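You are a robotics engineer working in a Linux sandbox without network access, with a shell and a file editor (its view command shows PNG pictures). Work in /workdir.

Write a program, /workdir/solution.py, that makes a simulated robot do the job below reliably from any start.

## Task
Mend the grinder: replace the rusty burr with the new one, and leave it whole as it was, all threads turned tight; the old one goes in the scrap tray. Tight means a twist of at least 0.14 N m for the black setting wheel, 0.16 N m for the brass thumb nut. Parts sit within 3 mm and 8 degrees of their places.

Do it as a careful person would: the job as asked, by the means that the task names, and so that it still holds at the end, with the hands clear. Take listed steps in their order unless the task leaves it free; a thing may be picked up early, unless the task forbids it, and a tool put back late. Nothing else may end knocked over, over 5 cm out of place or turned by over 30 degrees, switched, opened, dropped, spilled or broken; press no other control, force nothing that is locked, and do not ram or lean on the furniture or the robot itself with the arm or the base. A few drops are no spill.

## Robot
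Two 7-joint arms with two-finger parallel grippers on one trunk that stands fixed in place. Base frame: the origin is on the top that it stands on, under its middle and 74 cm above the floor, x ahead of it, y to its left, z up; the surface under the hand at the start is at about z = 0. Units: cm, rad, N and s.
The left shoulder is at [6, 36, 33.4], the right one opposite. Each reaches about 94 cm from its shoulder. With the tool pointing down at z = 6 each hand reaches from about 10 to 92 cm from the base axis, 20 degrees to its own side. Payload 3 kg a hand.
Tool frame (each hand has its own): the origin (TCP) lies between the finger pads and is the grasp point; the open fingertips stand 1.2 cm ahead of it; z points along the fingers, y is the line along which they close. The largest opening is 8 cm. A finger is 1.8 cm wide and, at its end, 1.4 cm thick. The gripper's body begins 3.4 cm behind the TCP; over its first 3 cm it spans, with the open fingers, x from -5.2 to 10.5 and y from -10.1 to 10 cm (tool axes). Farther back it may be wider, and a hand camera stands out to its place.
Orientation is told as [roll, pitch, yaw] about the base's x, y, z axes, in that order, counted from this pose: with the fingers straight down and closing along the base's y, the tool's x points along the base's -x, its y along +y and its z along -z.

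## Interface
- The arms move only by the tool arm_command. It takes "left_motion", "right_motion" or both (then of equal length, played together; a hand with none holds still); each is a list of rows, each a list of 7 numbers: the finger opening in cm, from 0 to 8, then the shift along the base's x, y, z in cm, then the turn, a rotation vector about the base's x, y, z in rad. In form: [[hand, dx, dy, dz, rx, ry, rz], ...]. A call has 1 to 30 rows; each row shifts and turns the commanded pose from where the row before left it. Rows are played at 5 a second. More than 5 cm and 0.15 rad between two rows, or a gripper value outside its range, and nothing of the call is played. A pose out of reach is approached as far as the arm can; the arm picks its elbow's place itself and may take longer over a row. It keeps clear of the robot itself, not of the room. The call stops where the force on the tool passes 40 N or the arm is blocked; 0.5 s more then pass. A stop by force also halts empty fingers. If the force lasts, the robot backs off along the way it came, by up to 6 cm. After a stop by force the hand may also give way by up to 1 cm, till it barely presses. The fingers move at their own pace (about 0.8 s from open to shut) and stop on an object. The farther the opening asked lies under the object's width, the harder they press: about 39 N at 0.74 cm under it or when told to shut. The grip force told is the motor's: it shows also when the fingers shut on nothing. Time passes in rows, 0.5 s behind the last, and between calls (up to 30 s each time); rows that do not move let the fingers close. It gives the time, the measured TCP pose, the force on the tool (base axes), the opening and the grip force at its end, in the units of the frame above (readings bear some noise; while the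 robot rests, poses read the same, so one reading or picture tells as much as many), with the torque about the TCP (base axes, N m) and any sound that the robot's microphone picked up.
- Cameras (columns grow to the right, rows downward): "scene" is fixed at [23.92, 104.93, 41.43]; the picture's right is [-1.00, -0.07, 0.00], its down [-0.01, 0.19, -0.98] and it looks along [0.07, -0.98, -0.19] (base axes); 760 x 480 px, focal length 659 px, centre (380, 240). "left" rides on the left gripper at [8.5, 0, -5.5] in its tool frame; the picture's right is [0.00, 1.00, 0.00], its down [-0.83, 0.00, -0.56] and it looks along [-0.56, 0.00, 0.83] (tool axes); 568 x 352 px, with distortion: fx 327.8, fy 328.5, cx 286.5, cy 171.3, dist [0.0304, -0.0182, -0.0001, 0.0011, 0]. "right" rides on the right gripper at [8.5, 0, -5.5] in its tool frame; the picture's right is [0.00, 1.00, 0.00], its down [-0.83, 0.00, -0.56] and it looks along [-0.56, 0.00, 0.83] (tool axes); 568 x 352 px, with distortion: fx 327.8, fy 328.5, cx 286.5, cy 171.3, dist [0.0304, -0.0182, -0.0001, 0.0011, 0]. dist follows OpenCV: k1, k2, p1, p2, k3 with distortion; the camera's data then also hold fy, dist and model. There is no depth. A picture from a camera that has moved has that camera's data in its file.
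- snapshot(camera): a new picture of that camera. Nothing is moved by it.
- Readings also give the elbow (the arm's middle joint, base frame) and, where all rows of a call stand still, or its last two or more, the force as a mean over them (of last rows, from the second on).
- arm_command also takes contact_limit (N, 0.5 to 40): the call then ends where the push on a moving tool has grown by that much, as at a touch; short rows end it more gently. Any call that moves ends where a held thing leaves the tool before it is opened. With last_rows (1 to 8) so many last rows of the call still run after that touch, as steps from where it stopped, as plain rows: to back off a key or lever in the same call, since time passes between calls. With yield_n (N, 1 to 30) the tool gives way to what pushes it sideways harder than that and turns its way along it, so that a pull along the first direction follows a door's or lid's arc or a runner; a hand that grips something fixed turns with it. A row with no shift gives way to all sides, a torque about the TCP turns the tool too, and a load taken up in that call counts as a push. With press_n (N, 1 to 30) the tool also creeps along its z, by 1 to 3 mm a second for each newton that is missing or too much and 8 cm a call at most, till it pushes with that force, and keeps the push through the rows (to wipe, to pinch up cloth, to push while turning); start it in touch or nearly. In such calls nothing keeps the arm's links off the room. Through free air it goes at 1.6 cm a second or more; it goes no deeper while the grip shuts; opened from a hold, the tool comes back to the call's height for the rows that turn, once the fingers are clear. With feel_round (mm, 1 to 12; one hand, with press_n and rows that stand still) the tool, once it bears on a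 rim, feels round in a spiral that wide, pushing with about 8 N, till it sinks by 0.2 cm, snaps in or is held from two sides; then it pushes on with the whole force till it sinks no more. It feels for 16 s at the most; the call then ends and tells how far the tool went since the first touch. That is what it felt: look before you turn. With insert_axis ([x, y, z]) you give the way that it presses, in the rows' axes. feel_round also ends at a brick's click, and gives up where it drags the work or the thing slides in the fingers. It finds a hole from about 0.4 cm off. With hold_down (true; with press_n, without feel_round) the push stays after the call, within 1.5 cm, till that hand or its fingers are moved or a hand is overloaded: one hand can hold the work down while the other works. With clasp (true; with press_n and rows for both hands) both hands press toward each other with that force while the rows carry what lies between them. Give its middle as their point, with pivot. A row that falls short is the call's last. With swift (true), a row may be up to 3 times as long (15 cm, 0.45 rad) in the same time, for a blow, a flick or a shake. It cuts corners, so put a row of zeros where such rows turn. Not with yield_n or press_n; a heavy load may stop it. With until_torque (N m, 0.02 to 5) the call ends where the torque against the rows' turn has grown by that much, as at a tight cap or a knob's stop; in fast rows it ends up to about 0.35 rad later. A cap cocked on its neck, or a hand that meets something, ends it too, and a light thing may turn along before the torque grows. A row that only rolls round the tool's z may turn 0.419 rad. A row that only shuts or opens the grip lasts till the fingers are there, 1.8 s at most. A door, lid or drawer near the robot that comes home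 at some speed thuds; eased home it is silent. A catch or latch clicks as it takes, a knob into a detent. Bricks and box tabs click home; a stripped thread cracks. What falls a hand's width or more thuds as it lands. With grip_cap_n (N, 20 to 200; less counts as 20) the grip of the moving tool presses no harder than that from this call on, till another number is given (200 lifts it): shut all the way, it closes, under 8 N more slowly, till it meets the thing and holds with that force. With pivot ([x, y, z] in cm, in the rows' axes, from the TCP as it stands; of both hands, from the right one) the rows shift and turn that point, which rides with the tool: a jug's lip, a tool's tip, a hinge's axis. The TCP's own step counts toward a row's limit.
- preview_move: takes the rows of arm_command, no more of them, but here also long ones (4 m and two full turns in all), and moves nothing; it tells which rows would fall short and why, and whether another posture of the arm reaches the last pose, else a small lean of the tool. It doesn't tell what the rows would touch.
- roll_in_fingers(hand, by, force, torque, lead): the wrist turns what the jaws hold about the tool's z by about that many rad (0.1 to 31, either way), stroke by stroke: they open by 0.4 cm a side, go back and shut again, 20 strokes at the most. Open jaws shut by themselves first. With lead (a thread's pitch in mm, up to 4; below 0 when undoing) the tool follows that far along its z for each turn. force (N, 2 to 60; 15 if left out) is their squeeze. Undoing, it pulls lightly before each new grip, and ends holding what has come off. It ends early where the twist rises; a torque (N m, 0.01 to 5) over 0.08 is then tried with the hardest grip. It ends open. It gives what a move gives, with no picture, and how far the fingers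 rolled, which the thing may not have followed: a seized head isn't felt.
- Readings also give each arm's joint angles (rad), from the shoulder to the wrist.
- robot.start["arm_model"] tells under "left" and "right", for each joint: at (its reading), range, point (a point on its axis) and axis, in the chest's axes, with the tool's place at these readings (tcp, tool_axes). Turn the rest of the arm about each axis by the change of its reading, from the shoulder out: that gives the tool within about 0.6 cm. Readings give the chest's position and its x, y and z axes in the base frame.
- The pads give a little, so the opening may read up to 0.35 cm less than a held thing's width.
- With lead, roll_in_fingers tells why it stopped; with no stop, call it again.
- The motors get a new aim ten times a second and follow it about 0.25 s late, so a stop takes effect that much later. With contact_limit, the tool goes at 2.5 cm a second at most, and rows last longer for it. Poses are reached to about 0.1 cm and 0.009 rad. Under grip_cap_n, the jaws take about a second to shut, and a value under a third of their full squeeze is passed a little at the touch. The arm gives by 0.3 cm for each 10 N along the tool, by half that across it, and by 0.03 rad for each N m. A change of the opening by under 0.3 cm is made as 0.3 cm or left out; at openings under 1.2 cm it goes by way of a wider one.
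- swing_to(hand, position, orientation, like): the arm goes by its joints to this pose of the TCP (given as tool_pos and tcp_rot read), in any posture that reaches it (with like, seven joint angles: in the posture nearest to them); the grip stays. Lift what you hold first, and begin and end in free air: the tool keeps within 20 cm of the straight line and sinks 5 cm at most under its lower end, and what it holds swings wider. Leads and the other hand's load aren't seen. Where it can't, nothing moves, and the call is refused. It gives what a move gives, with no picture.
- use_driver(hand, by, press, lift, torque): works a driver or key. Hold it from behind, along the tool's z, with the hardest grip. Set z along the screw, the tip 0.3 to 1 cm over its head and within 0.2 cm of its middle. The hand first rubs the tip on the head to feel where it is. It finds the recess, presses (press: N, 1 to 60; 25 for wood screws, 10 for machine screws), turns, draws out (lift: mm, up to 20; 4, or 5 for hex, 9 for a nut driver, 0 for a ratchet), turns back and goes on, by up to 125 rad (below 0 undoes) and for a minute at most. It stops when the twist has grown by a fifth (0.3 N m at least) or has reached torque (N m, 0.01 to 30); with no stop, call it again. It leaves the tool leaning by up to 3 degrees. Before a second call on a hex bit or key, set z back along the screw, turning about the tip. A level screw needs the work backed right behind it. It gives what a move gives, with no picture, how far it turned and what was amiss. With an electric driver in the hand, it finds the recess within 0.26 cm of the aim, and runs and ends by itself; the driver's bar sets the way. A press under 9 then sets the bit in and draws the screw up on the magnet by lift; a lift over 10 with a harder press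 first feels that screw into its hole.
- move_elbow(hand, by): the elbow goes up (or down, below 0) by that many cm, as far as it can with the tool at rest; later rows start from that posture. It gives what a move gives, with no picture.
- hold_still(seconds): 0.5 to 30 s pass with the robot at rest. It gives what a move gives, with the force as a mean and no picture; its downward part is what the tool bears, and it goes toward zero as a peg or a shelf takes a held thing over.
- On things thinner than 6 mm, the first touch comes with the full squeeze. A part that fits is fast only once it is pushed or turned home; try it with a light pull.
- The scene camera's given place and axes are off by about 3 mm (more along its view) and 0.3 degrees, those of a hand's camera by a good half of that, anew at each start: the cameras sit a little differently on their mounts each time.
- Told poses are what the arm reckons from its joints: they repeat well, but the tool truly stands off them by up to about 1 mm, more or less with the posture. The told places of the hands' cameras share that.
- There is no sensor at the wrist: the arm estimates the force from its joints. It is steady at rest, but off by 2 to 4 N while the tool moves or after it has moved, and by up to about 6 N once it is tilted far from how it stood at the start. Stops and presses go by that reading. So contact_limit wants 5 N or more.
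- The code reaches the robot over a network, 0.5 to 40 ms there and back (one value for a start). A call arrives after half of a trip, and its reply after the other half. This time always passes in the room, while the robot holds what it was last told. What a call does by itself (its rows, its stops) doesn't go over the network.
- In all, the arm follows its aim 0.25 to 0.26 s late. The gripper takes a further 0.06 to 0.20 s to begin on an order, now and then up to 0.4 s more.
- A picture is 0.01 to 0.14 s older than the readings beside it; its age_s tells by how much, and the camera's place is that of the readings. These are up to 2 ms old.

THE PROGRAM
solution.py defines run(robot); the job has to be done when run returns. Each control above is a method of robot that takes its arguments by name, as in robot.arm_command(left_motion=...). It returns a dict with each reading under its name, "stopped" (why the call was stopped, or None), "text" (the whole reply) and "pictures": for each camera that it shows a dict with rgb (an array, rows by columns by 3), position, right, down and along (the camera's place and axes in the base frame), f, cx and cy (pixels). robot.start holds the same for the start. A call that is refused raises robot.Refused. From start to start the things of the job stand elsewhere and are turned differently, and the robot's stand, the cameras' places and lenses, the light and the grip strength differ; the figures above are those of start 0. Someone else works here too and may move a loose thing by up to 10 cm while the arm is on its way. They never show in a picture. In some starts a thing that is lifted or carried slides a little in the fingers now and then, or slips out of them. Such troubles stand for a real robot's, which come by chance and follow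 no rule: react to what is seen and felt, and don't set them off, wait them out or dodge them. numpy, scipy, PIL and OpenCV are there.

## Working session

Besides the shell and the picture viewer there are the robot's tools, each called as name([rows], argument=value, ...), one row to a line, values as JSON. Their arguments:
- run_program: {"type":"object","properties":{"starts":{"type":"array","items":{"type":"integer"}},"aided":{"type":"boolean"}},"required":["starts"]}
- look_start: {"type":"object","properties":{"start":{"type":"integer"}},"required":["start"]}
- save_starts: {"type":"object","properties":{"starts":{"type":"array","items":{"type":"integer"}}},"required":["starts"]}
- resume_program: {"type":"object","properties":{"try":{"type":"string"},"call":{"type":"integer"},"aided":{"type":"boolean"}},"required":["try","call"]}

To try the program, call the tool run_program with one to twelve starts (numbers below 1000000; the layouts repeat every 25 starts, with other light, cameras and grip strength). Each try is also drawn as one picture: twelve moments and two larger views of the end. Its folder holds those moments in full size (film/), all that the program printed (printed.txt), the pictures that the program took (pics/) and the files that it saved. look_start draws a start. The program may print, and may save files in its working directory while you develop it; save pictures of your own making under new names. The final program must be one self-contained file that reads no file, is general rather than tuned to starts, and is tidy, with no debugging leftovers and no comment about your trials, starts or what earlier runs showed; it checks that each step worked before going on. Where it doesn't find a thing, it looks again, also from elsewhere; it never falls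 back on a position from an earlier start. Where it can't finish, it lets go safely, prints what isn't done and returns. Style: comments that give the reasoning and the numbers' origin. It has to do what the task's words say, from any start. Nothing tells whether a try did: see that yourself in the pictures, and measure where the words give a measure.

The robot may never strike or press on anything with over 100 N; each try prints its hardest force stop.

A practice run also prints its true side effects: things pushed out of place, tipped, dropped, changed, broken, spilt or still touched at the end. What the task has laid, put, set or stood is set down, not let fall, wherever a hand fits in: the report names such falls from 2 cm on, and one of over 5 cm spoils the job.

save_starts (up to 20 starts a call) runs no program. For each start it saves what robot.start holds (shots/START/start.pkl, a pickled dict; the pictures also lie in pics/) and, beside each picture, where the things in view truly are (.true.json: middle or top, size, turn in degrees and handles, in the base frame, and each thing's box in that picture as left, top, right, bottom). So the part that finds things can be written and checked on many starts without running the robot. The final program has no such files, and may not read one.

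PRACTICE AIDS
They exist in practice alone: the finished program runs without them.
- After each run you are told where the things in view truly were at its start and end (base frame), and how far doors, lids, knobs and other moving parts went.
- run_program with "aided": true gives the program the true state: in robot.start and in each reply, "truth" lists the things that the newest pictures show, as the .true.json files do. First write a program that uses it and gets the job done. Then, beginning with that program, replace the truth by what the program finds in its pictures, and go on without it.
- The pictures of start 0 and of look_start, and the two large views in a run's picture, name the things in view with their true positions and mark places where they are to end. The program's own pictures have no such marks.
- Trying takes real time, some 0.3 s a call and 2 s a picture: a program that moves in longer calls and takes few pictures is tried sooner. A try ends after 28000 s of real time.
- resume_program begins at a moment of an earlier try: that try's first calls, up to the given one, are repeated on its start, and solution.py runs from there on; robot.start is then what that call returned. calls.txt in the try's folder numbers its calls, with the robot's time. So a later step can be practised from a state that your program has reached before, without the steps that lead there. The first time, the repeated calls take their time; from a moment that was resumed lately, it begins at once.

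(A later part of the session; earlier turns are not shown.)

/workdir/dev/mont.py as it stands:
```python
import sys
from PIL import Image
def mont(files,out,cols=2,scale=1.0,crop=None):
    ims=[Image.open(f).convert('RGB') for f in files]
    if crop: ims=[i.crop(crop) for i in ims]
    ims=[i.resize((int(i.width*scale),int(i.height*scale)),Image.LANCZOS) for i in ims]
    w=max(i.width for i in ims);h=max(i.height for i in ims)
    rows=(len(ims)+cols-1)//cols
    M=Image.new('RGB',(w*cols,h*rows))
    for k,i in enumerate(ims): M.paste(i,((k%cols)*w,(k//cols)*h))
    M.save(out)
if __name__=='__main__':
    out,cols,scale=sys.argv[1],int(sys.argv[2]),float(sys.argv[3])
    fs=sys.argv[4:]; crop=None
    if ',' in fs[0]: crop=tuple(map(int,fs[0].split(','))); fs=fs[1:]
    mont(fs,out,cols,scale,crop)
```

run_program(starts=[160,161,162,163,164,165,166,167,168,169,170,171])

```text
start 160: the program ran to its end; ended at 769 s after 590 calls; force stops 0; side effects: none; picture: runs/056_start160/film.png
truly, at the start (base frame, cm): grinder body middle [22.4, 20.1, 8.3], turned -57.0 degrees; new burr middle [41.5, 36.8, 1.9], turned 155.0 degrees; brass hopper middle [22.4, 20.1, 10.0], turned -57.0 degrees; crank middle [24.4, 17.0, 16.3], turned -57.0 degrees; black setting wheel middle [22.4, 20.1, 13.7], turned -57.0 degrees; brass thumb nut middle [22.4, 20.1, 16.4], turned -57.0 degrees; scrap top [37.7, -19.0, 0.4], turned -94.0 degrees; coffee maker brew button middle [81.0, 17.5, 37.2], slid to -0.0 (shut 0.0, open 0.3); coffee maker water tank middle [84.0, 10.2, 27.7], turned 180.0 degrees; spice grinder leaflet middle [59.2, 15.2, 13.3], turned -99.0 degrees; capsule coffee maker cord middle [89.3, -1.0, 18.9]; capsule coffee maker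 plug middle [93.0, -4.4, 27.5], turned 180.0 degrees; capsule coffee maker middle [84.0, 20.0, 28.5], turned 180.0 degrees; coffee maker lid middle [84.0, 27.1, 39.9], turned to -0.0 degrees (shut 0.0, open 85.0); mild coffee capsule middle [80.6, 45.4, 18.8], turned 179.0 degrees; mild coffee capsule middle [80.7, 49.2, 18.8], turned 179.0 degrees
truly, at the end (base frame, cm): grinder body middle [22.4, 20.1, 8.3], turned -57.0 degrees; new burr middle [22.4, 20.1, 9.0], turned 51.0 degrees; brass hopper middle [22.3, 20.1, 10.0], turned -57.0 degrees; crank middle [24.4, 17.1, 16.3], turned -57.0 degrees; black setting wheel middle [22.4, 20.1, 13.7], turned 120.0 degrees; brass thumb nut middle [22.4, 20.1, 16.4], turned -86.0 degrees; rusty burr middle [37.7, -19.0, 1.7], turned -35.0 degrees; scrap top [37.7, -19.0, 0.4], turned -94.0 degrees; spares board middle [38.6, 35.0, 0.5], turned -98.0 degrees; spice grinder leaflet middle [59.2, 15.2, 13.3], turned -99.0 degrees
truly, parts that move: coffee maker brew button slides from 0 (shut) to 3 (open) mm: -0 at the start, -0 to -0 on the way, -0 at the end; coffee maker lid turns from 0 (shut) to 85 (open) degrees: -0 at the start, -0 to -0 on the way, -0 at the end
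The setting wheel is tight, at 0.32 N m.
The thumb nut is tight, at 0.31 N m.
The thumb nut is tight, at 0.40 N m.
The thumb nut is tight, at 0.28 N m.
The grinder is mended.

start 161: the program ran to its end; ended at 651 s after 496 calls; force stops 0; side effects: none; picture: runs/056_start161/film.png
truly, at the start (base frame, cm): grinder body middle [23.0, -11.8, 8.3], turned -81.0 degrees; new burr middle [15.7, 9.1, 1.9], turned -58.0 degrees; brass hopper middle [23.0, -11.8, 10.0], turned -81.0 degrees; crank middle [23.5, -15.4, 16.3], turned -81.0 degrees; black setting wheel middle [23.0, -11.8, 13.7], turned -81.0 degrees; brass thumb nut middle [23.0, -11.8, 16.4], turned -81.0 degrees; scrap top [52.9, -28.1, 0.4], turned -42.0 degrees; coffee maker brew button middle [59.0, 27.2, 37.2], slid to -0.0 (shut 0.0, open 0.3); spice grinder leaflet middle [53.7, 3.9, 13.3], turned -46.0 degrees; coffee maker water tank middle [66.3, 24.2, 27.7], turned -135.0 degrees; coffee maker power button middle [63.3, 31.5, 37.2], slid to -0.0 (shut 0.0, open 0.3); coffee maker lid middle [54.3, 36.2, 39.9], turned to -0.0 degrees (shut 0.0, open 85.0); capsule coffee maker middle [59.4, 31.1, 28.5], turned -135.0 degrees
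truly, at the end (base frame, cm): grinder body middle [23.0, -11.8, 8.3], turned -81.0 degrees; new burr middle [23.0, -11.9, 9.0], turned -58.0 degrees; brass hopper middle [23.0, -11.9, 10.0], turned -81.0 degrees; crank middle [23.5, -15.4, 16.3], turned -82.0 degrees; black setting wheel middle [23.0, -11.8, 13.7], turned 171.0 degrees; brass thumb nut middle [23.0, -11.8, 16.4], turned -47.0 degrees; rusty burr middle [53.1, -28.0, 1.7], turned -176.0 degrees; scrap top [52.9, -28.1, 0.4], turned -42.0 degrees; spice grinder leaflet middle [53.7, 3.9, 13.3], turned -46.0 degrees; spares board middle [15.2, 10.7, 0.5], turned -34.0 degrees; scrap tray middle [52.9, -28.1, 1.1], turned -42.0 degrees
truly, parts that move: coffee maker brew button slides from 0 (shut) to 3 (open) mm: -0 at the start, -0 to -0 on the way, -0 at the end; coffee maker power button slides from 0 (shut) to 3 (open) mm: -0 at the start, -0 to -0 on the way, -0 at the end; coffee maker lid turns from 0 (shut) to 85 (open) degrees: -0 at the start, -0 to -0 on the way, -0 at the end
The setting wheel is tight, at 0.34 N m.
The thumb nut is tight, at 0.38 N m.
The grinder is mended.

start 162: the program ran to its end; ended at 655 s after 508 calls; force stops 0; side effects: none; picture: runs/056_start162/film.png
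truly, at the start (base frame, cm): grinder body middle [16.9, 13.0, 8.3], turned -92.0 degrees; new burr middle [27.8, 31.8, 1.9], turned -73.0 degrees; brass hopper middle [16.9, 13.0, 10.0], turned -92.0 degrees; crank middle [16.8, 9.3, 16.3], turned -92.0 degrees; black setting wheel middle [16.9, 13.0, 13.7], turned -92.0 degrees; brass thumb nut middle [16.9, 13.0, 16.4], turned -92.0 degrees; scrap top [33.4, -20.2, 0.4], turned -98.0 degrees; coffee maker lid middle [79.0, 22.1, 39.9], turned to -0.0 degrees (shut 0.0, open 85.0); coffee maker brew button middle [76.0, 12.5, 37.2], slid to -0.0 (shut 0.0, open 0.3); coffee maker water tank middle [79.0, 5.2, 27.7], turned 180.0 degrees; spice grinder leaflet middle [57.1, 8.5, 13.3], turned -90.0 degrees; mild coffee capsule middle [75.6, 40.4, 18.8], turned 179.0 degrees; mild coffee capsule middle [75.7, 44.2, 18.8], turned 179.0 degrees; dark coffee capsule middle [79.5, 40.5, 18.8], turned 180.0 degrees; capsule coffee maker middle [79.0, 15.0, 28.5], turned 180.0 degrees; capsule coffee maker plug middle [88.0, -9.4, 27.5], turned 180.0 degrees
truly, at the end (base frame, cm): grinder body middle [16.9, 13.0, 8.3], turned -92.0 degrees; new burr middle [16.9, 13.0, 9.0], turned -58.0 degrees; brass hopper middle [16.9, 13.0, 10.0], turned -93.0 degrees; crank middle [16.7, 9.4, 16.3], turned -92.0 degrees; black setting wheel middle [16.9, 13.0, 13.7], turned -7.0 degrees; brass thumb nut middle [16.9, 13.0, 16.4], turned -43.0 degrees; rusty burr middle [33.1, -20.4, 1.7], turned -82.0 degrees; scrap top [33.4, -20.2, 0.4], turned -98.0 degrees; spares board middle [29.0, 31.0, 0.5], turned -83.0 degrees; scrap tray middle [33.4, -20.2, 1.1], turned -98.0 degrees; spice grinder leaflet middle [57.1, 8.5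, 13.3], turned -90.0 degrees
truly, parts that move: coffee maker lid turns from 0 (shut) to 85 (open) degrees: -0 at the start, -0 to -0 on the way, -0 at the end; coffee maker brew button slides from 0 (shut) to 3 (open) mm: -0 at the start, -0 to -0 on the way, -0 at the end
Trying again: the setting wheel is not where it was.
The setting wheel is tight, at 0.46 N m.
The thumb nut is tight, at 0.30 N m.
The grinder is mended.

start 163: the program ran to its end; ended at 684 s after 501 calls; force stops 0; side effects: none; picture: runs/056_start163/film.png
truly, at the start (base frame, cm): grinder body middle [13.2, 16.3, 8.3], turned -138.0 degrees; new burr middle [36.5, 33.0, 1.9], turned 69.0 degrees; brass hopper middle [13.2, 16.3, 10.0], turned -138.0 degrees; crank middle [10.5, 13.9, 16.3], turned -138.0 degrees; black setting wheel middle [13.2, 16.3, 13.7], turned -138.0 degrees; brass thumb nut middle [13.2, 16.3, 16.4], turned -138.0 degrees; rusty burr middle [13.2, 16.3, 9.0], turned -138.0 degrees; scrap top [33.5, -21.4, 0.4], turned -87.0 degrees; coffee maker brew button middle [76.0, 12.5, 37.2], slid to -0.0 (shut 0.0, open 0.3); coffee maker water tank middle [79.0, 5.2, 27.7], turned 180.0 degrees; coffee maker lid middle [79.0, 22.1, 39.9], turned to -0.0 degrees (shut 0.0, open 85.0); mild coffee capsule middle [75.7, 44.2, 18.8], turned 179.0 degrees; capsule coffee maker middle [79.0, 15.0, 28.5], turned 180.0 degrees; mild coffee capsule middle [75.6, 40.4, 18.8], turned 179.0 degrees; dark coffee capsule middle [79.5, 44.2, 18.8], turned 179.0 degrees; spice grinder leaflet middle [56.4, 5.7, 13.3], turned -90.0 degrees
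truly, at the end (base frame, cm): grinder body middle [13.3, 16.3, 8.3], turned -138.0 degrees; new burr middle [13.3, 16.3, 9.0], turned -63.0 degrees; brass hopper middle [13.3, 16.3, 10.0], turned -138.0 degrees; crank middle [10.5, 14.0, 16.3], turned -140.0 degrees; black setting wheel middle [13.3, 16.3, 13.7], turned -68.0 degrees; brass thumb nut middle [13.3, 16.3, 16.4], turned -61.0 degrees; rusty burr middle [33.5, -21.1, 1.7], turned -161.0 degrees; scrap top [33.5, -21.4, 0.4], turned -87.0 degrees; spares board middle [33.9, 32.7, 0.5], turned -104.0 degrees; spice grinder leaflet middle [56.4, 5.7, 13.3], turned -90.0 degrees
truly, parts that move: coffee maker brew button slides from 0 (shut) to 3 (open) mm: -0 at the start, -0 to -0 on the way, -0 at the end; coffee maker lid turns from 0 (shut) to 85 (open) degrees: -0 at the start, -0 to -0 on the way, -0 at the end; capsule coffee maker socket switch turns from -9 (shut) to 9 (open) degrees: 9 at the start, 9 to 9 on the way, 9 at the end
The setting wheel is tight, at 0.30 N m.
The thumb nut is tight, at 0.44 N m.
The grinder is mended.

start 164: the program ran to its end; ended at 660 s after 496 calls; force stops 0; side effects: none; picture: runs/056_start164/film.png
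truly, at the start (base frame, cm): grinder body middle [18.8, -15.8, 8.3], turned -1.0 degrees; new burr middle [17.6, 0.9, 1.9], turned 30.0 degrees; brass hopper middle [18.8, -15.8, 10.0], turned -1.0 degrees; crank middle [22.4, -15.9, 16.3], turned -1.0 degrees; black setting wheel middle [18.8, -15.8, 13.7], turned -1.0 degrees; brass thumb nut middle [18.8, -15.8, 16.4], turned -1.0 degrees; scrap top [52.3, -34.4, 0.4], turned -49.0 degrees; coffee maker brew button middle [59.0, 20.2, 37.2], slid to -0.0 (shut 0.0, open 0.3); spice grinder leaflet middle [51.5, -2.9, 13.3], turned -54.0 degrees; coffee maker water tank middle [66.3, 17.1, 27.7], turned -135.0 degrees; capsule coffee maker middle [59.4, 24.0, 28.5], turned -135.0 degrees; coffee maker lid middle [54.3, 29.1, 39.9], turned to -0.0 degrees (shut 0.0, open 85.0); capsule coffee maker cord middle [78.0, 12.9, 18.9]; capsule coffee maker plug middle [83.0, 13.1, 27.5], turned -135.0 degrees
truly, at the end (base frame, cm): grinder body middle [18.8, -15.8, 8.3], turned -1.0 degrees; new burr middle [18.7, -15.9, 9.0], turned 0.0 degrees; brass hopper middle [18.7, -15.9, 10.0], turned 0.0 degrees; crank middle [22.4, -16.0, 16.3], turned -2.0 degrees; black setting wheel middle [18.8, -15.8, 13.7], turned -110.0 degrees; brass thumb nut middle [18.8, -15.8, 16.4], turned 79.0 degrees; rusty burr middle [52.4, -34.5, 1.7], turned 175.0 degrees; scrap top [52.3, -34.4, 0.4], turned -49.0 degrees; spares board middle [15.2, 2.4, 0.5], turned -41.0 degrees; spice grinder leaflet middle [51.5, -2.9, 13.3], turned -54.0 degrees; scrap tray middle [52.3, -34.4, 1.1], turned -49.0 degrees
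truly, parts that move: coffee maker brew button slides from 0 (shut) to 3 (open) mm: -0 at the start, -0 to -0 on the way, -0 at the end; coffee maker lid turns from 0 (shut) to 85 (open) degrees: -0 at the start, -0 to -0 on the way, -0 at the end
The setting wheel is tight, at 0.32 N m.
The thumb nut is tight, at 0.41 N m.
The grinder is mended.

start 165: the program ran to its end; ended at 950 s after 659 calls; force stops 0; side effects: none; picture: runs/056_start165/film.png
truly, at the start (base frame, cm): grinder body middle [23.3, -18.3, 8.3], turned -50.0 degrees; new burr middle [12.4, 1.8, 1.9], turned -148.0 degrees; brass hopper middle [23.3, -18.3, 10.0], turned -50.0 degrees; crank middle [25.7, -21.1, 16.3], turned -50.0 degrees; black setting wheel middle [23.3, -18.3, 13.7], turned -50.0 degrees; brass thumb nut middle [23.3, -18.3, 16.4], turned -50.0 degrees; scrap top [53.5, -34.2, 0.4], turned -47.0 degrees; coffee maker brew button middle [59.0, 20.1, 37.2], slid to -0.0 (shut 0.0, open 0.3); coffee maker water tank middle [66.3, 17.1, 27.7], turned -135.0 degrees; coffee maker power button middle [63.3, 24.4, 37.2], slid to -0.0 (shut 0.0, open 0.3); coffee maker lid middle [54.3, 29.1, 39.9], turned to -0.0 degrees (shut 0.0, open 85.0); capsule coffee maker middle [59.4, 24.0, 28.5], turned -135.0 degrees; spice grinder leaflet middle [48.3, 1.7, 13.3], turned -41.0 degrees; capsule coffee maker plug middle [83.0, 13.1, 27.5], turned -135.0 degrees; capsule coffee maker cord middle [78.0, 12.9, 18.9]
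truly, at the end (base frame, cm): grinder body middle [23.3, -18.3, 8.3], turned -50.0 degrees; new burr middle [23.3, -18.4, 9.0], turned -150.0 degrees; brass hopper middle [23.3, -18.4, 10.0], turned -50.0 degrees; crank middle [25.6, -21.1, 16.3], turned -51.0 degrees; black setting wheel middle [23.3, -18.3, 13.7], turned -139.0 degrees; brass thumb nut middle [23.3, -18.3, 16.4], turned 62.0 degrees; rusty burr middle [53.3, -34.5, 1.7], turned -46.0 degrees; scrap top [53.5, -34.2, 0.4], turned -47.0 degrees; spice grinder leaflet middle [48.3, 1.7, 13.3], turned -41.0 degrees; spares board middle [15.1, 3.2, 0.5], turned -33.0 degrees; scrap tray middle [53.5, -34.2, 1.1], turned -47.0 degrees
truly, parts that move: coffee maker brew button slides from 0 (shut) to 3 (open) mm: -0 at the start, -0 to -0 on the way, -0 at the end; coffee maker power button slides from 0 (shut) to 3 (open) mm: -0 at the start, -0 to -0 on the way, -0 at the end; coffee maker lid turns from 0 (shut) to 85 (open) degrees: -0 at the start, -0 to -0 on the way, -0 at the end
Trying again: the crank slipped out of the fingers.
Trying again: the crank needs a fresh look.
Trying again: the crank is not where it was.
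Trying again: the crank needs a fresh look.
Trying again: the setting wheel slipped out of the fingers.
The setting wheel is tight, at 0.44 N m.
The thumb nut is tight, at 0.30 N m.
The grinder is mended.

start 166: the program ran to its end; ended at 699 s after 504 calls; force stops 0; side effects: none; picture: runs/056_start166/film.png
truly, at the start (base frame, cm): grinder body middle [25.3, -4.7, 8.3], turned -85.0 degrees; new burr middle [16.0, 9.4, 1.9], turned -63.0 degrees; brass hopper middle [25.3, -4.7, 10.0], turned -85.0 degrees; crank middle [25.7, -8.4, 16.3], turned -85.0 degrees; black setting wheel middle [25.3, -4.7, 13.7], turned -85.0 degrees; brass thumb nut middle [25.3, -4.7, 16.4], turned -85.0 degrees; scrap top [52.2, -26.0, 0.4], turned -35.0 degrees; coffee maker brew button middle [59.0, 27.2, 37.2], slid to -0.0 (shut 0.0, open 0.3); coffee maker water tank middle [66.3, 24.2, 27.7], turned -135.0 degrees; capsule coffee maker middle [59.4, 31.1, 28.5], turned -135.0 degrees; coffee maker lid middle [54.3, 36.2, 39.9], turned to -0.0 degrees (shut 0.0, open 85.0); capsule coffee maker socket switch middle [81.7, 17.8, 30.9], turned to 9.0 degrees (shut -9.0, open 9.0); capsule coffee maker plug middle [83.0, 20.2, 27.5], turned -135.0 degrees; capsule coffee maker cord middle [78.0, 20.0, 18.9]; spice grinder leaflet middle [51.3, 4.4, 13.3], turned -38.0 degrees; frother jug middle [74.2, 40.2, 26.0], turned 45.0 degrees
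truly, at the end (base frame, cm): grinder body middle [25.3, -4.8, 8.3], turned -85.0 degrees; new burr middle [25.3, -4.8, 9.0], turned -48.0 degrees; brass hopper middle [25.4, -4.8, 10.0], turned -85.0 degrees; crank middle [25.6, -8.4, 16.3], turned -86.0 degrees; black setting wheel middle [25.3, -4.8, 13.7], turned -23.0 degrees; brass thumb nut middle [25.3, -4.8, 16.4], turned -172.0 degrees; rusty burr middle [51.8, -25.9, 1.7], turned -126.0 degrees; scrap top [52.2, -26.0, 0.4], turned -35.0 degrees; spares board middle [16.0, 9.4, 0.5], turned -63.0 degrees; spice grinder leaflet middle [51.3, 4.4, 13.3], turned -38.0 degrees; coffee maker brew button middle [59.0, 27.2, 37.2], slid to -0.0 (shut 0.0, open 0.3)
truly, parts that move: coffee maker brew button slides from 0 (shut) to 3 (open) mm: -0 at the start, -0 to -0 on the way, -0 at the end; coffee maker lid turns from 0 (shut) to 85 (open) degrees: -0 at the start, -0 to -0 on the way, -0 at the end; capsule coffee maker socket switch turns from -9 (shut) to 9 (open) degrees: 9 at the start, 9 to 9 on the way, 9 at the end
The setting wheel is tight, at 0.32 N m.
The thumb nut is tight, at 0.34 N m.
The grinder is mended.

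start 167: the program ran to its end; ended at 676 s after 509 calls; force stops 0; side effects: none; picture: runs/056_start167/film.png
truly, at the start (base frame, cm): grinder body middle [17.1, 14.0, 8.3], turned -59.0 degrees; new burr middle [34.5, 27.1, 1.9], turned -100.0 degrees; brass hopper middle [17.1, 14.0, 10.0], turned -59.0 degrees; crank middle [19.0, 10.9, 16.3], turned -59.0 degrees; black setting wheel middle [17.1, 14.0, 13.7], turned -59.0 degrees; brass thumb nut middle [17.1, 14.0, 16.4], turned -59.0 degrees; rusty burr middle [17.1, 14.0, 9.0], turned -59.0 degrees; scrap top [37.0, -25.7, 0.4], turned -92.0 degrees; mild coffee capsule middle [80.7, 39.2, 18.8], turned 179.0 degrees; mild coffee capsule middle [80.6, 35.4, 18.8], turned 179.0 degrees; dark coffee capsule middle [84.5, 39.2, 18.8], turned 179.0 degrees; capsule tray middle [84.0, 37.0, 18.3], turned 180.0 degrees; dark coffee capsule middle [84.5, 35.5, 18.8], turned 180.0 degrees; dark coffee capsule middle [88.2, 39.2, 18.8], turned 180.0 degrees; dark coffee capsule middle [88.2, 35.4, 18.8], turned 179.0 degrees; spares board middle [34.5, 27.1, 0.5], turned -100.0 degrees
truly, at the end (base frame, cm): grinder body middle [17.1, 14.0, 8.3], turned -58.0 degrees; new burr middle [17.2, 14.0, 9.0], turned -85.0 degrees; brass hopper middle [17.2, 14.0, 10.0], turned -58.0 degrees; crank middle [19.0, 10.9, 16.3], turned -58.0 degrees; black setting wheel middle [17.1, 14.0, 13.7], turned 85.0 degrees; brass thumb nut middle [17.1, 14.0, 16.4], turned -104.0 degrees; rusty burr middle [36.8, -25.9, 1.7], turned -29.0 degrees; scrap top [37.0, -25.7, 0.4], turned -92.0 degrees; spares board middle [34.5, 27.1, 0.5], turned -100.0 degrees; spice grinder leaflet middle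 [59.9, 1.1, 13.3], turned -95.0 degrees
The setting wheel is tight, at 0.61 N m.
Trying again: the crank has slid in the fingers.
The thumb nut is tight, at 0.42 N m.
The grinder is mended.

start 168: the program ran to its end; ended at 710 s after 558 calls; force stops 0; side effects: none; picture: runs/056_start168/film.png
truly, at the start (base frame, cm): grinder body middle [24.3, -12.6, 8.3], turned -65.0 degrees; new burr middle [15.5, 4.0, 1.9], turned -68.0 degrees; brass hopper middle [24.3, -12.6, 10.0], turned -65.0 degrees; crank middle [25.9, -16.0, 16.3], turned -65.0 degrees; black setting wheel middle [24.3, -12.6, 13.7], turned -65.0 degrees; brass thumb nut middle [24.3, -12.6, 16.4], turned -65.0 degrees; scrap top [52.0, -33.2, 0.4], turned -49.0 degrees; coffee maker brew button middle [59.0, 20.2, 37.2], slid to -0.0 (shut 0.0, open 0.3); coffee maker water tank middle [66.3, 17.1, 27.7], turned -135.0 degrees; coffee maker power button middle [63.3, 24.4, 37.2], slid to -0.0 (shut 0.0, open 0.3); coffee maker lid middle [54.3, 29.1, 39.9], turned to -0.0 degrees (shut 0.0, open 85.0); spice grinder leaflet middle [51.1, -0.7, 13.3], turned -50.0 degrees; capsule coffee maker middle [59.4, 24.0, 28.5], turned -135.0 degrees
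truly, at the end (base frame, cm): grinder body middle [24.4, -12.7, 8.3], turned -65.0 degrees; new burr middle [24.4, -12.7, 9.0], turned -114.0 degrees; brass hopper middle [24.4, -12.7, 10.0], turned -65.0 degrees; crank middle [25.9, -16.0, 16.3], turned -65.0 degrees; black setting wheel middle [24.4, -12.7, 13.7], turned 76.0 degrees; brass thumb nut middle [24.4, -12.7, 16.4], turned 5.0 degrees; rusty burr middle [52.4, -33.7, 1.7], turned 150.0 degrees; scrap top [52.0, -33.2, 0.4], turned -49.0 degrees; spares board middle [15.5, 4.0, 0.5], turned -68.0 degrees; spice grinder leaflet middle [51.1, -0.7, 13.3], turned -50.0 degrees
truly, parts that move: coffee maker brew button slides from 0 (shut) to 3 (open) mm: -0 at the start, -0 to -0 on the way, -0 at the end; coffee maker power button slides from 0 (shut) to 3 (open) mm: -0 at the start, -0 to -0 on the way, -0 at the end; coffee maker lid turns from 0 (shut) to 85 (open) degrees: -0 at the start, -0 to -0 on the way, -0 at the end
The setting wheel is tight, at 0.38 N m.
The thumb nut is tight, at 0.34 N m.
The thumb nut is tight, at 0.37 N m.
The thumb nut is tight, at 0.37 N m.
The grinder is mended.

start 169: the program ran to its end; ended at 974 s after 683 calls; force stops 0; side effects: none; picture: runs/056_start169/film.png
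truly, at the start (base frame, cm): grinder body middle [20.4, 20.7, 8.3], turned -87.0 degrees; new burr middle [38.3, 40.1, 1.9], turned -75.0 degrees; brass hopper middle [20.4, 20.7, 10.0], turned -87.0 degrees; crank middle [20.6, 17.1, 16.3], turned -87.0 degrees; black setting wheel middle [20.4, 20.7, 13.7], turned -87.0 degrees; brass thumb nut middle [20.4, 20.7, 16.4], turned -87.0 degrees; scrap top [38.8, -17.0, 0.4], turned -94.0 degrees; spares board middle [38.3, 40.1, 0.5], turned -75.0 degrees; spice grinder leaflet middle [59.9, 15.5, 13.3], turned -97.0 degrees; coffee maker water tank middle [84.0, 10.2, 27.7], turned 180.0 degrees
truly, at the end (base frame, cm): grinder body middle [20.3, 20.7, 8.3], turned -87.0 degrees; new burr middle [20.3, 20.7, 9.0], turned 180.0 degrees; brass hopper middle [20.3, 20.7, 10.0], turned -86.0 degrees; crank middle [20.5, 17.1, 16.3], turned -87.0 degrees; black setting wheel middle [20.3, 20.7, 13.7], turned 72.0 degrees; brass thumb nut middle [20.3, 20.7, 16.4], turned 48.0 degrees; rusty burr middle [38.6, -17.2, 1.7], turned -48.0 degrees; scrap top [38.8, -17.0, 0.4], turned -94.0 degrees; spares board middle [38.3, 40.1, 0.5], turned -75.0 degrees; spice grinder leaflet middle [59.9, 15.5, 13.3], turned -97.0 degrees
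Trying again: the crank slipped out of the fingers.
Trying again: the crank needs a fresh look.
The setting wheel is tight, at 0.30 N m.
Trying again: the thumb nut slipped out of the fingers.
Trying again: the thumb nut needs a fresh look.
Trying again: the thumb nut needs a fresh look.
The thumb nut is tight, at 0.50 N m.
The grinder is mended.

start 170: the program ran to its end; ended at 646 s after 486 calls; force stops 0; side effects: none; picture: runs/056_start170/film.png
truly, at the start (base frame, cm): grinder body middle [17.8, -16.2, 8.3], turned -85.0 degrees; new burr middle [9.2, 8.1, 1.9], turned 47.0 degrees; brass hopper middle [17.8, -16.2, 10.0], turned -85.0 degrees; crank middle [18.1, -19.8, 16.3], turned -85.0 degrees; black setting wheel middle [17.8, -16.2, 13.7], turned -85.0 degrees; brass thumb nut middle [17.8, -16.2, 16.4], turned -85.0 degrees; scrap top [52.3, -25.9, 0.4], turned -55.0 degrees; spice grinder leaflet middle [51.8, 3.2, 13.3], turned -47.0 degrees; coffee maker brew button middle [59.0, 27.2, 37.2], slid to -0.0 (shut 0.0, open 0.3); coffee maker water tank middle [66.3, 24.2, 27.7], turned -135.0 degrees; coffee maker power button middle [63.3, 31.5, 37.2], slid to -0.0 (shut 0.0, open 0.3); capsule coffee maker middle [59.4, 31.1, 28.5], turned -135.0 degrees; capsule coffee maker cord middle [78.0, 20.0, 18.9]; coffee maker lid middle [54.3, 36.2, 39.9], turned to -0.0 degrees (shut 0.0, open 85.0); scrap tray middle [52.3, -25.9, 1.1], turned -55.0 degrees
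truly, at the end (base frame, cm): grinder body middle [17.8, -16.2, 8.3], turned -85.0 degrees; new burr middle [17.8, -16.3, 9.0], turned 47.0 degrees; brass hopper middle [17.8, -16.2, 10.0], turned -86.0 degrees; crank middle [18.0, -19.8, 16.3], turned -87.0 degrees; black setting wheel middle [17.8, -16.2, 13.7], turned 173.0 degrees; brass thumb nut middle [17.8, -16.2, 16.4], turned -180.0 degrees; rusty burr middle [52.3, -25.9, 1.7], turned -133.0 degrees; scrap top [52.3, -25.9, 0.4], turned -55.0 degrees; spares board middle [12.6, 7.0, 0.5], turned -59.0 degrees; spice grinder leaflet middle [51.8, 3.2, 13.3], turned -47.0 degrees; scrap tray middle [52.3, -25.9, 1.1], turned -55.0 degrees
truly, parts that move: coffee maker brew button slides from 0 (shut) to 3 (open) mm: -0 at the start, -0 to -0 on the way, -0 at the end; coffee maker power button slides from 0 (shut) to 3 (open) mm: -0 at the start, -0 to -0 on the way, -0 at the end; coffee maker lid turns from 0 (shut) to 85 (open) degrees: -0 at the start, -0 to -0 on the way, -0 at the end
The setting wheel is tight, at 0.45 N m.
The thumb nut is tight, at 0.41 N m.
The grinder is mended.

start 171: the program ran to its end; ended at 798 s after 563 calls; force stops 0; side effects: none; picture: runs/056_start171/film.png
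truly, at the start (base frame, cm): grinder body middle [22.7, -6.9, 8.3], turned -65.0 degrees; new burr middle [15.3, 7.6, 1.9], turned 125.0 degrees; brass hopper middle [22.7, -6.9, 10.0], turned -65.0 degrees; crank middle [24.3, -10.3, 16.3], turned -65.0 degrees; black setting wheel middle [22.7, -6.9, 13.7], turned -65.0 degrees; brass thumb nut middle [22.7, -6.9, 16.4], turned -65.0 degrees; scrap top [52.9, -26.4, 0.4], turned -42.0 degrees; coffee maker brew button middle [59.0, 27.2, 37.2], slid to -0.0 (shut 0.0, open 0.3); coffee maker water tank middle [66.3, 24.2, 27.7], turned -135.0 degrees; spice grinder leaflet middle [51.3, 5.2, 13.3], turned -42.0 degrees; capsule coffee maker socket switch middle [81.7, 17.8, 30.9], turned to 9.0 degrees (shut -9.0, open 9.0); capsule coffee maker middle [59.4, 31.1, 28.5], turned -135.0 degrees; capsule coffee maker plug middle [83.0, 20.2, 27.5], turned -135.0 degrees; coffee maker lid middle [54.4, 36.2, 39.9], turned to -0.0 degrees (shut 0.0, open 85.0); capsule coffee maker cord middle [78.0, 20.0, 18.9]; scrap tray middle [52.9, -26.4, 1.1], turned -42.0 degrees
truly, at the end (base frame, cm): grinder body middle [22.7, -6.9, 8.3], turned -65.0 degrees; new burr middle [22.8, -7.0, 9.0], turned 125.0 degrees; brass hopper middle [22.8, -6.9, 10.0], turned -65.0 degrees; crank middle [24.2, -10.3, 16.3], turned -67.0 degrees; black setting wheel middle [22.7, -6.9, 13.7], turned 38.0 degrees; brass thumb nut middle [22.7, -6.9, 16.4], turned 23.0 degrees; rusty burr middle [53.4, -26.4, 1.7], turned -138.0 degrees; scrap top [52.9, -26.4, 0.4], turned -42.0 degrees; spares board middle [16.1, 10.4, 0.5], turned -43.0 degrees; spice grinder leaflet middle [51.3, 5.2, 13.3], turned -42.0 degrees
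truly, parts that move: coffee maker brew button slides from 0 (shut) to 3 (open) mm: -0 at the start, -0 to -0 on the way, -0 at the end; capsule coffee maker socket switch turns from -9 (shut) to 9 (open) degrees: 9 at the start, 9 to 9 on the way, 9 at the end; coffee maker lid turns from 0 (shut) to 85 (open) degrees: -0 at the start, -0 to -0 on the way, -0 at the end
The setting wheel is tight, at 0.25 N m.
Trying again: the crank is not where it was.
Trying again: the crank needs a fresh look.
The thumb nut is tight, at 0.35 N m.
The grinder is mended.
```

```bash
cd /workdir; cmp solution.py /tmp/clean_056.py && echo "clean build"; grep -nE "open\(['\"]|pickle|truth|import os|print\(" solution.py | cut -c1-150; grep -niE "#.*(start [0-9]|trial|earlier run|debug|todo)" solution.py | head; fs=""; for s in 160 161 162 163 164 165 166 167 168 169 170 171; do fs="$fs $(ls runs/056_start$s/pics/*.png | grep -v '/000_' | sort -V | tail -1)"; done; python3 dev/mont.py v/end056.png 4 0.7 $fs
```

```text
clean build
1437:                print(f'Trying again: {trouble}.')
1680:        print(f'The {part.name} is tight, at {max(twists):.2f} N m.')
1947:                print(f'While letting go: {trouble}.')
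1958:            print(f'Stopped: {trouble}.  Not done: ' + '; '.join(name for name, _ in steps[done:]) + '.')
1960:    print('The grinder is mended.')
```

View /workdir/v/end056.png

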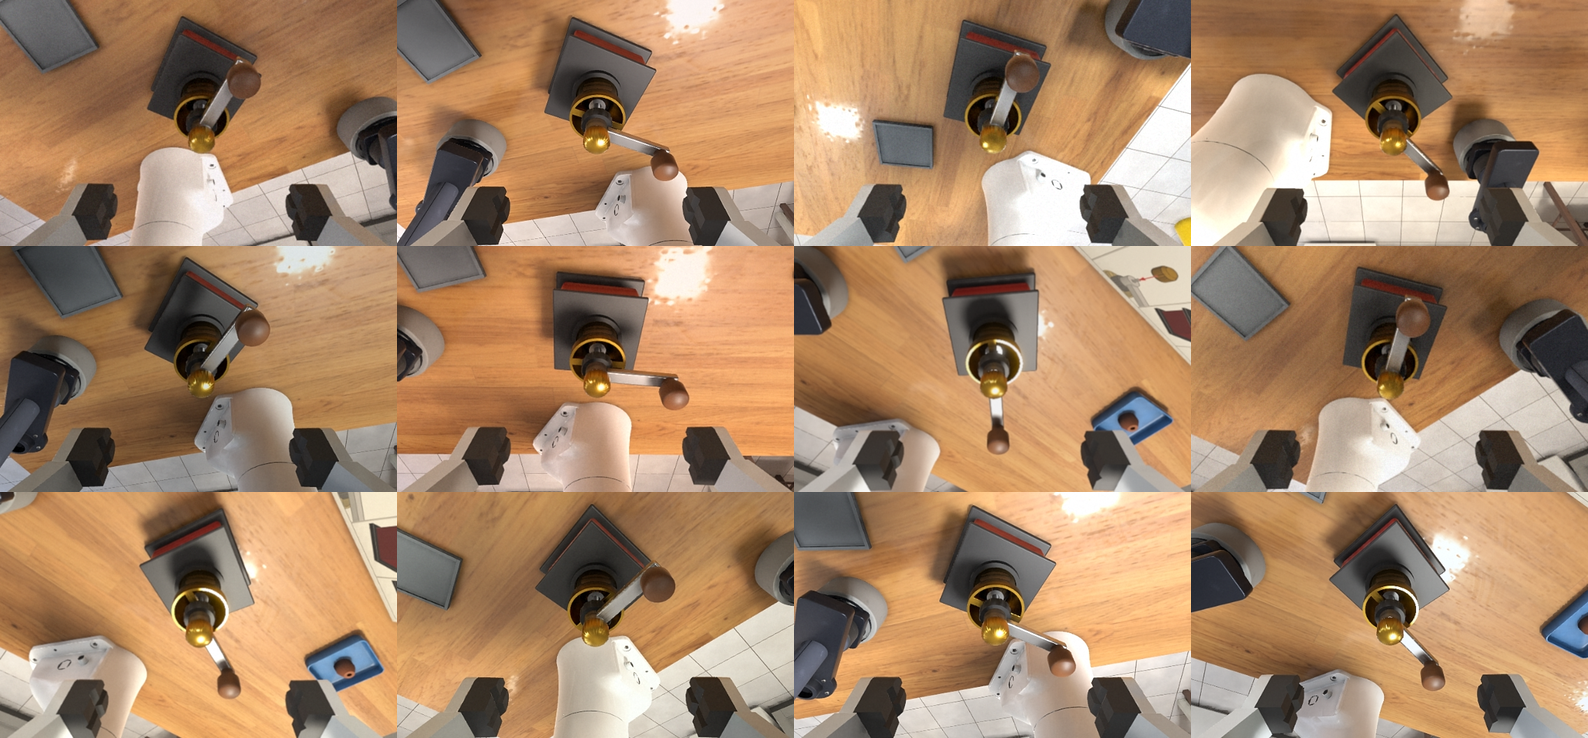

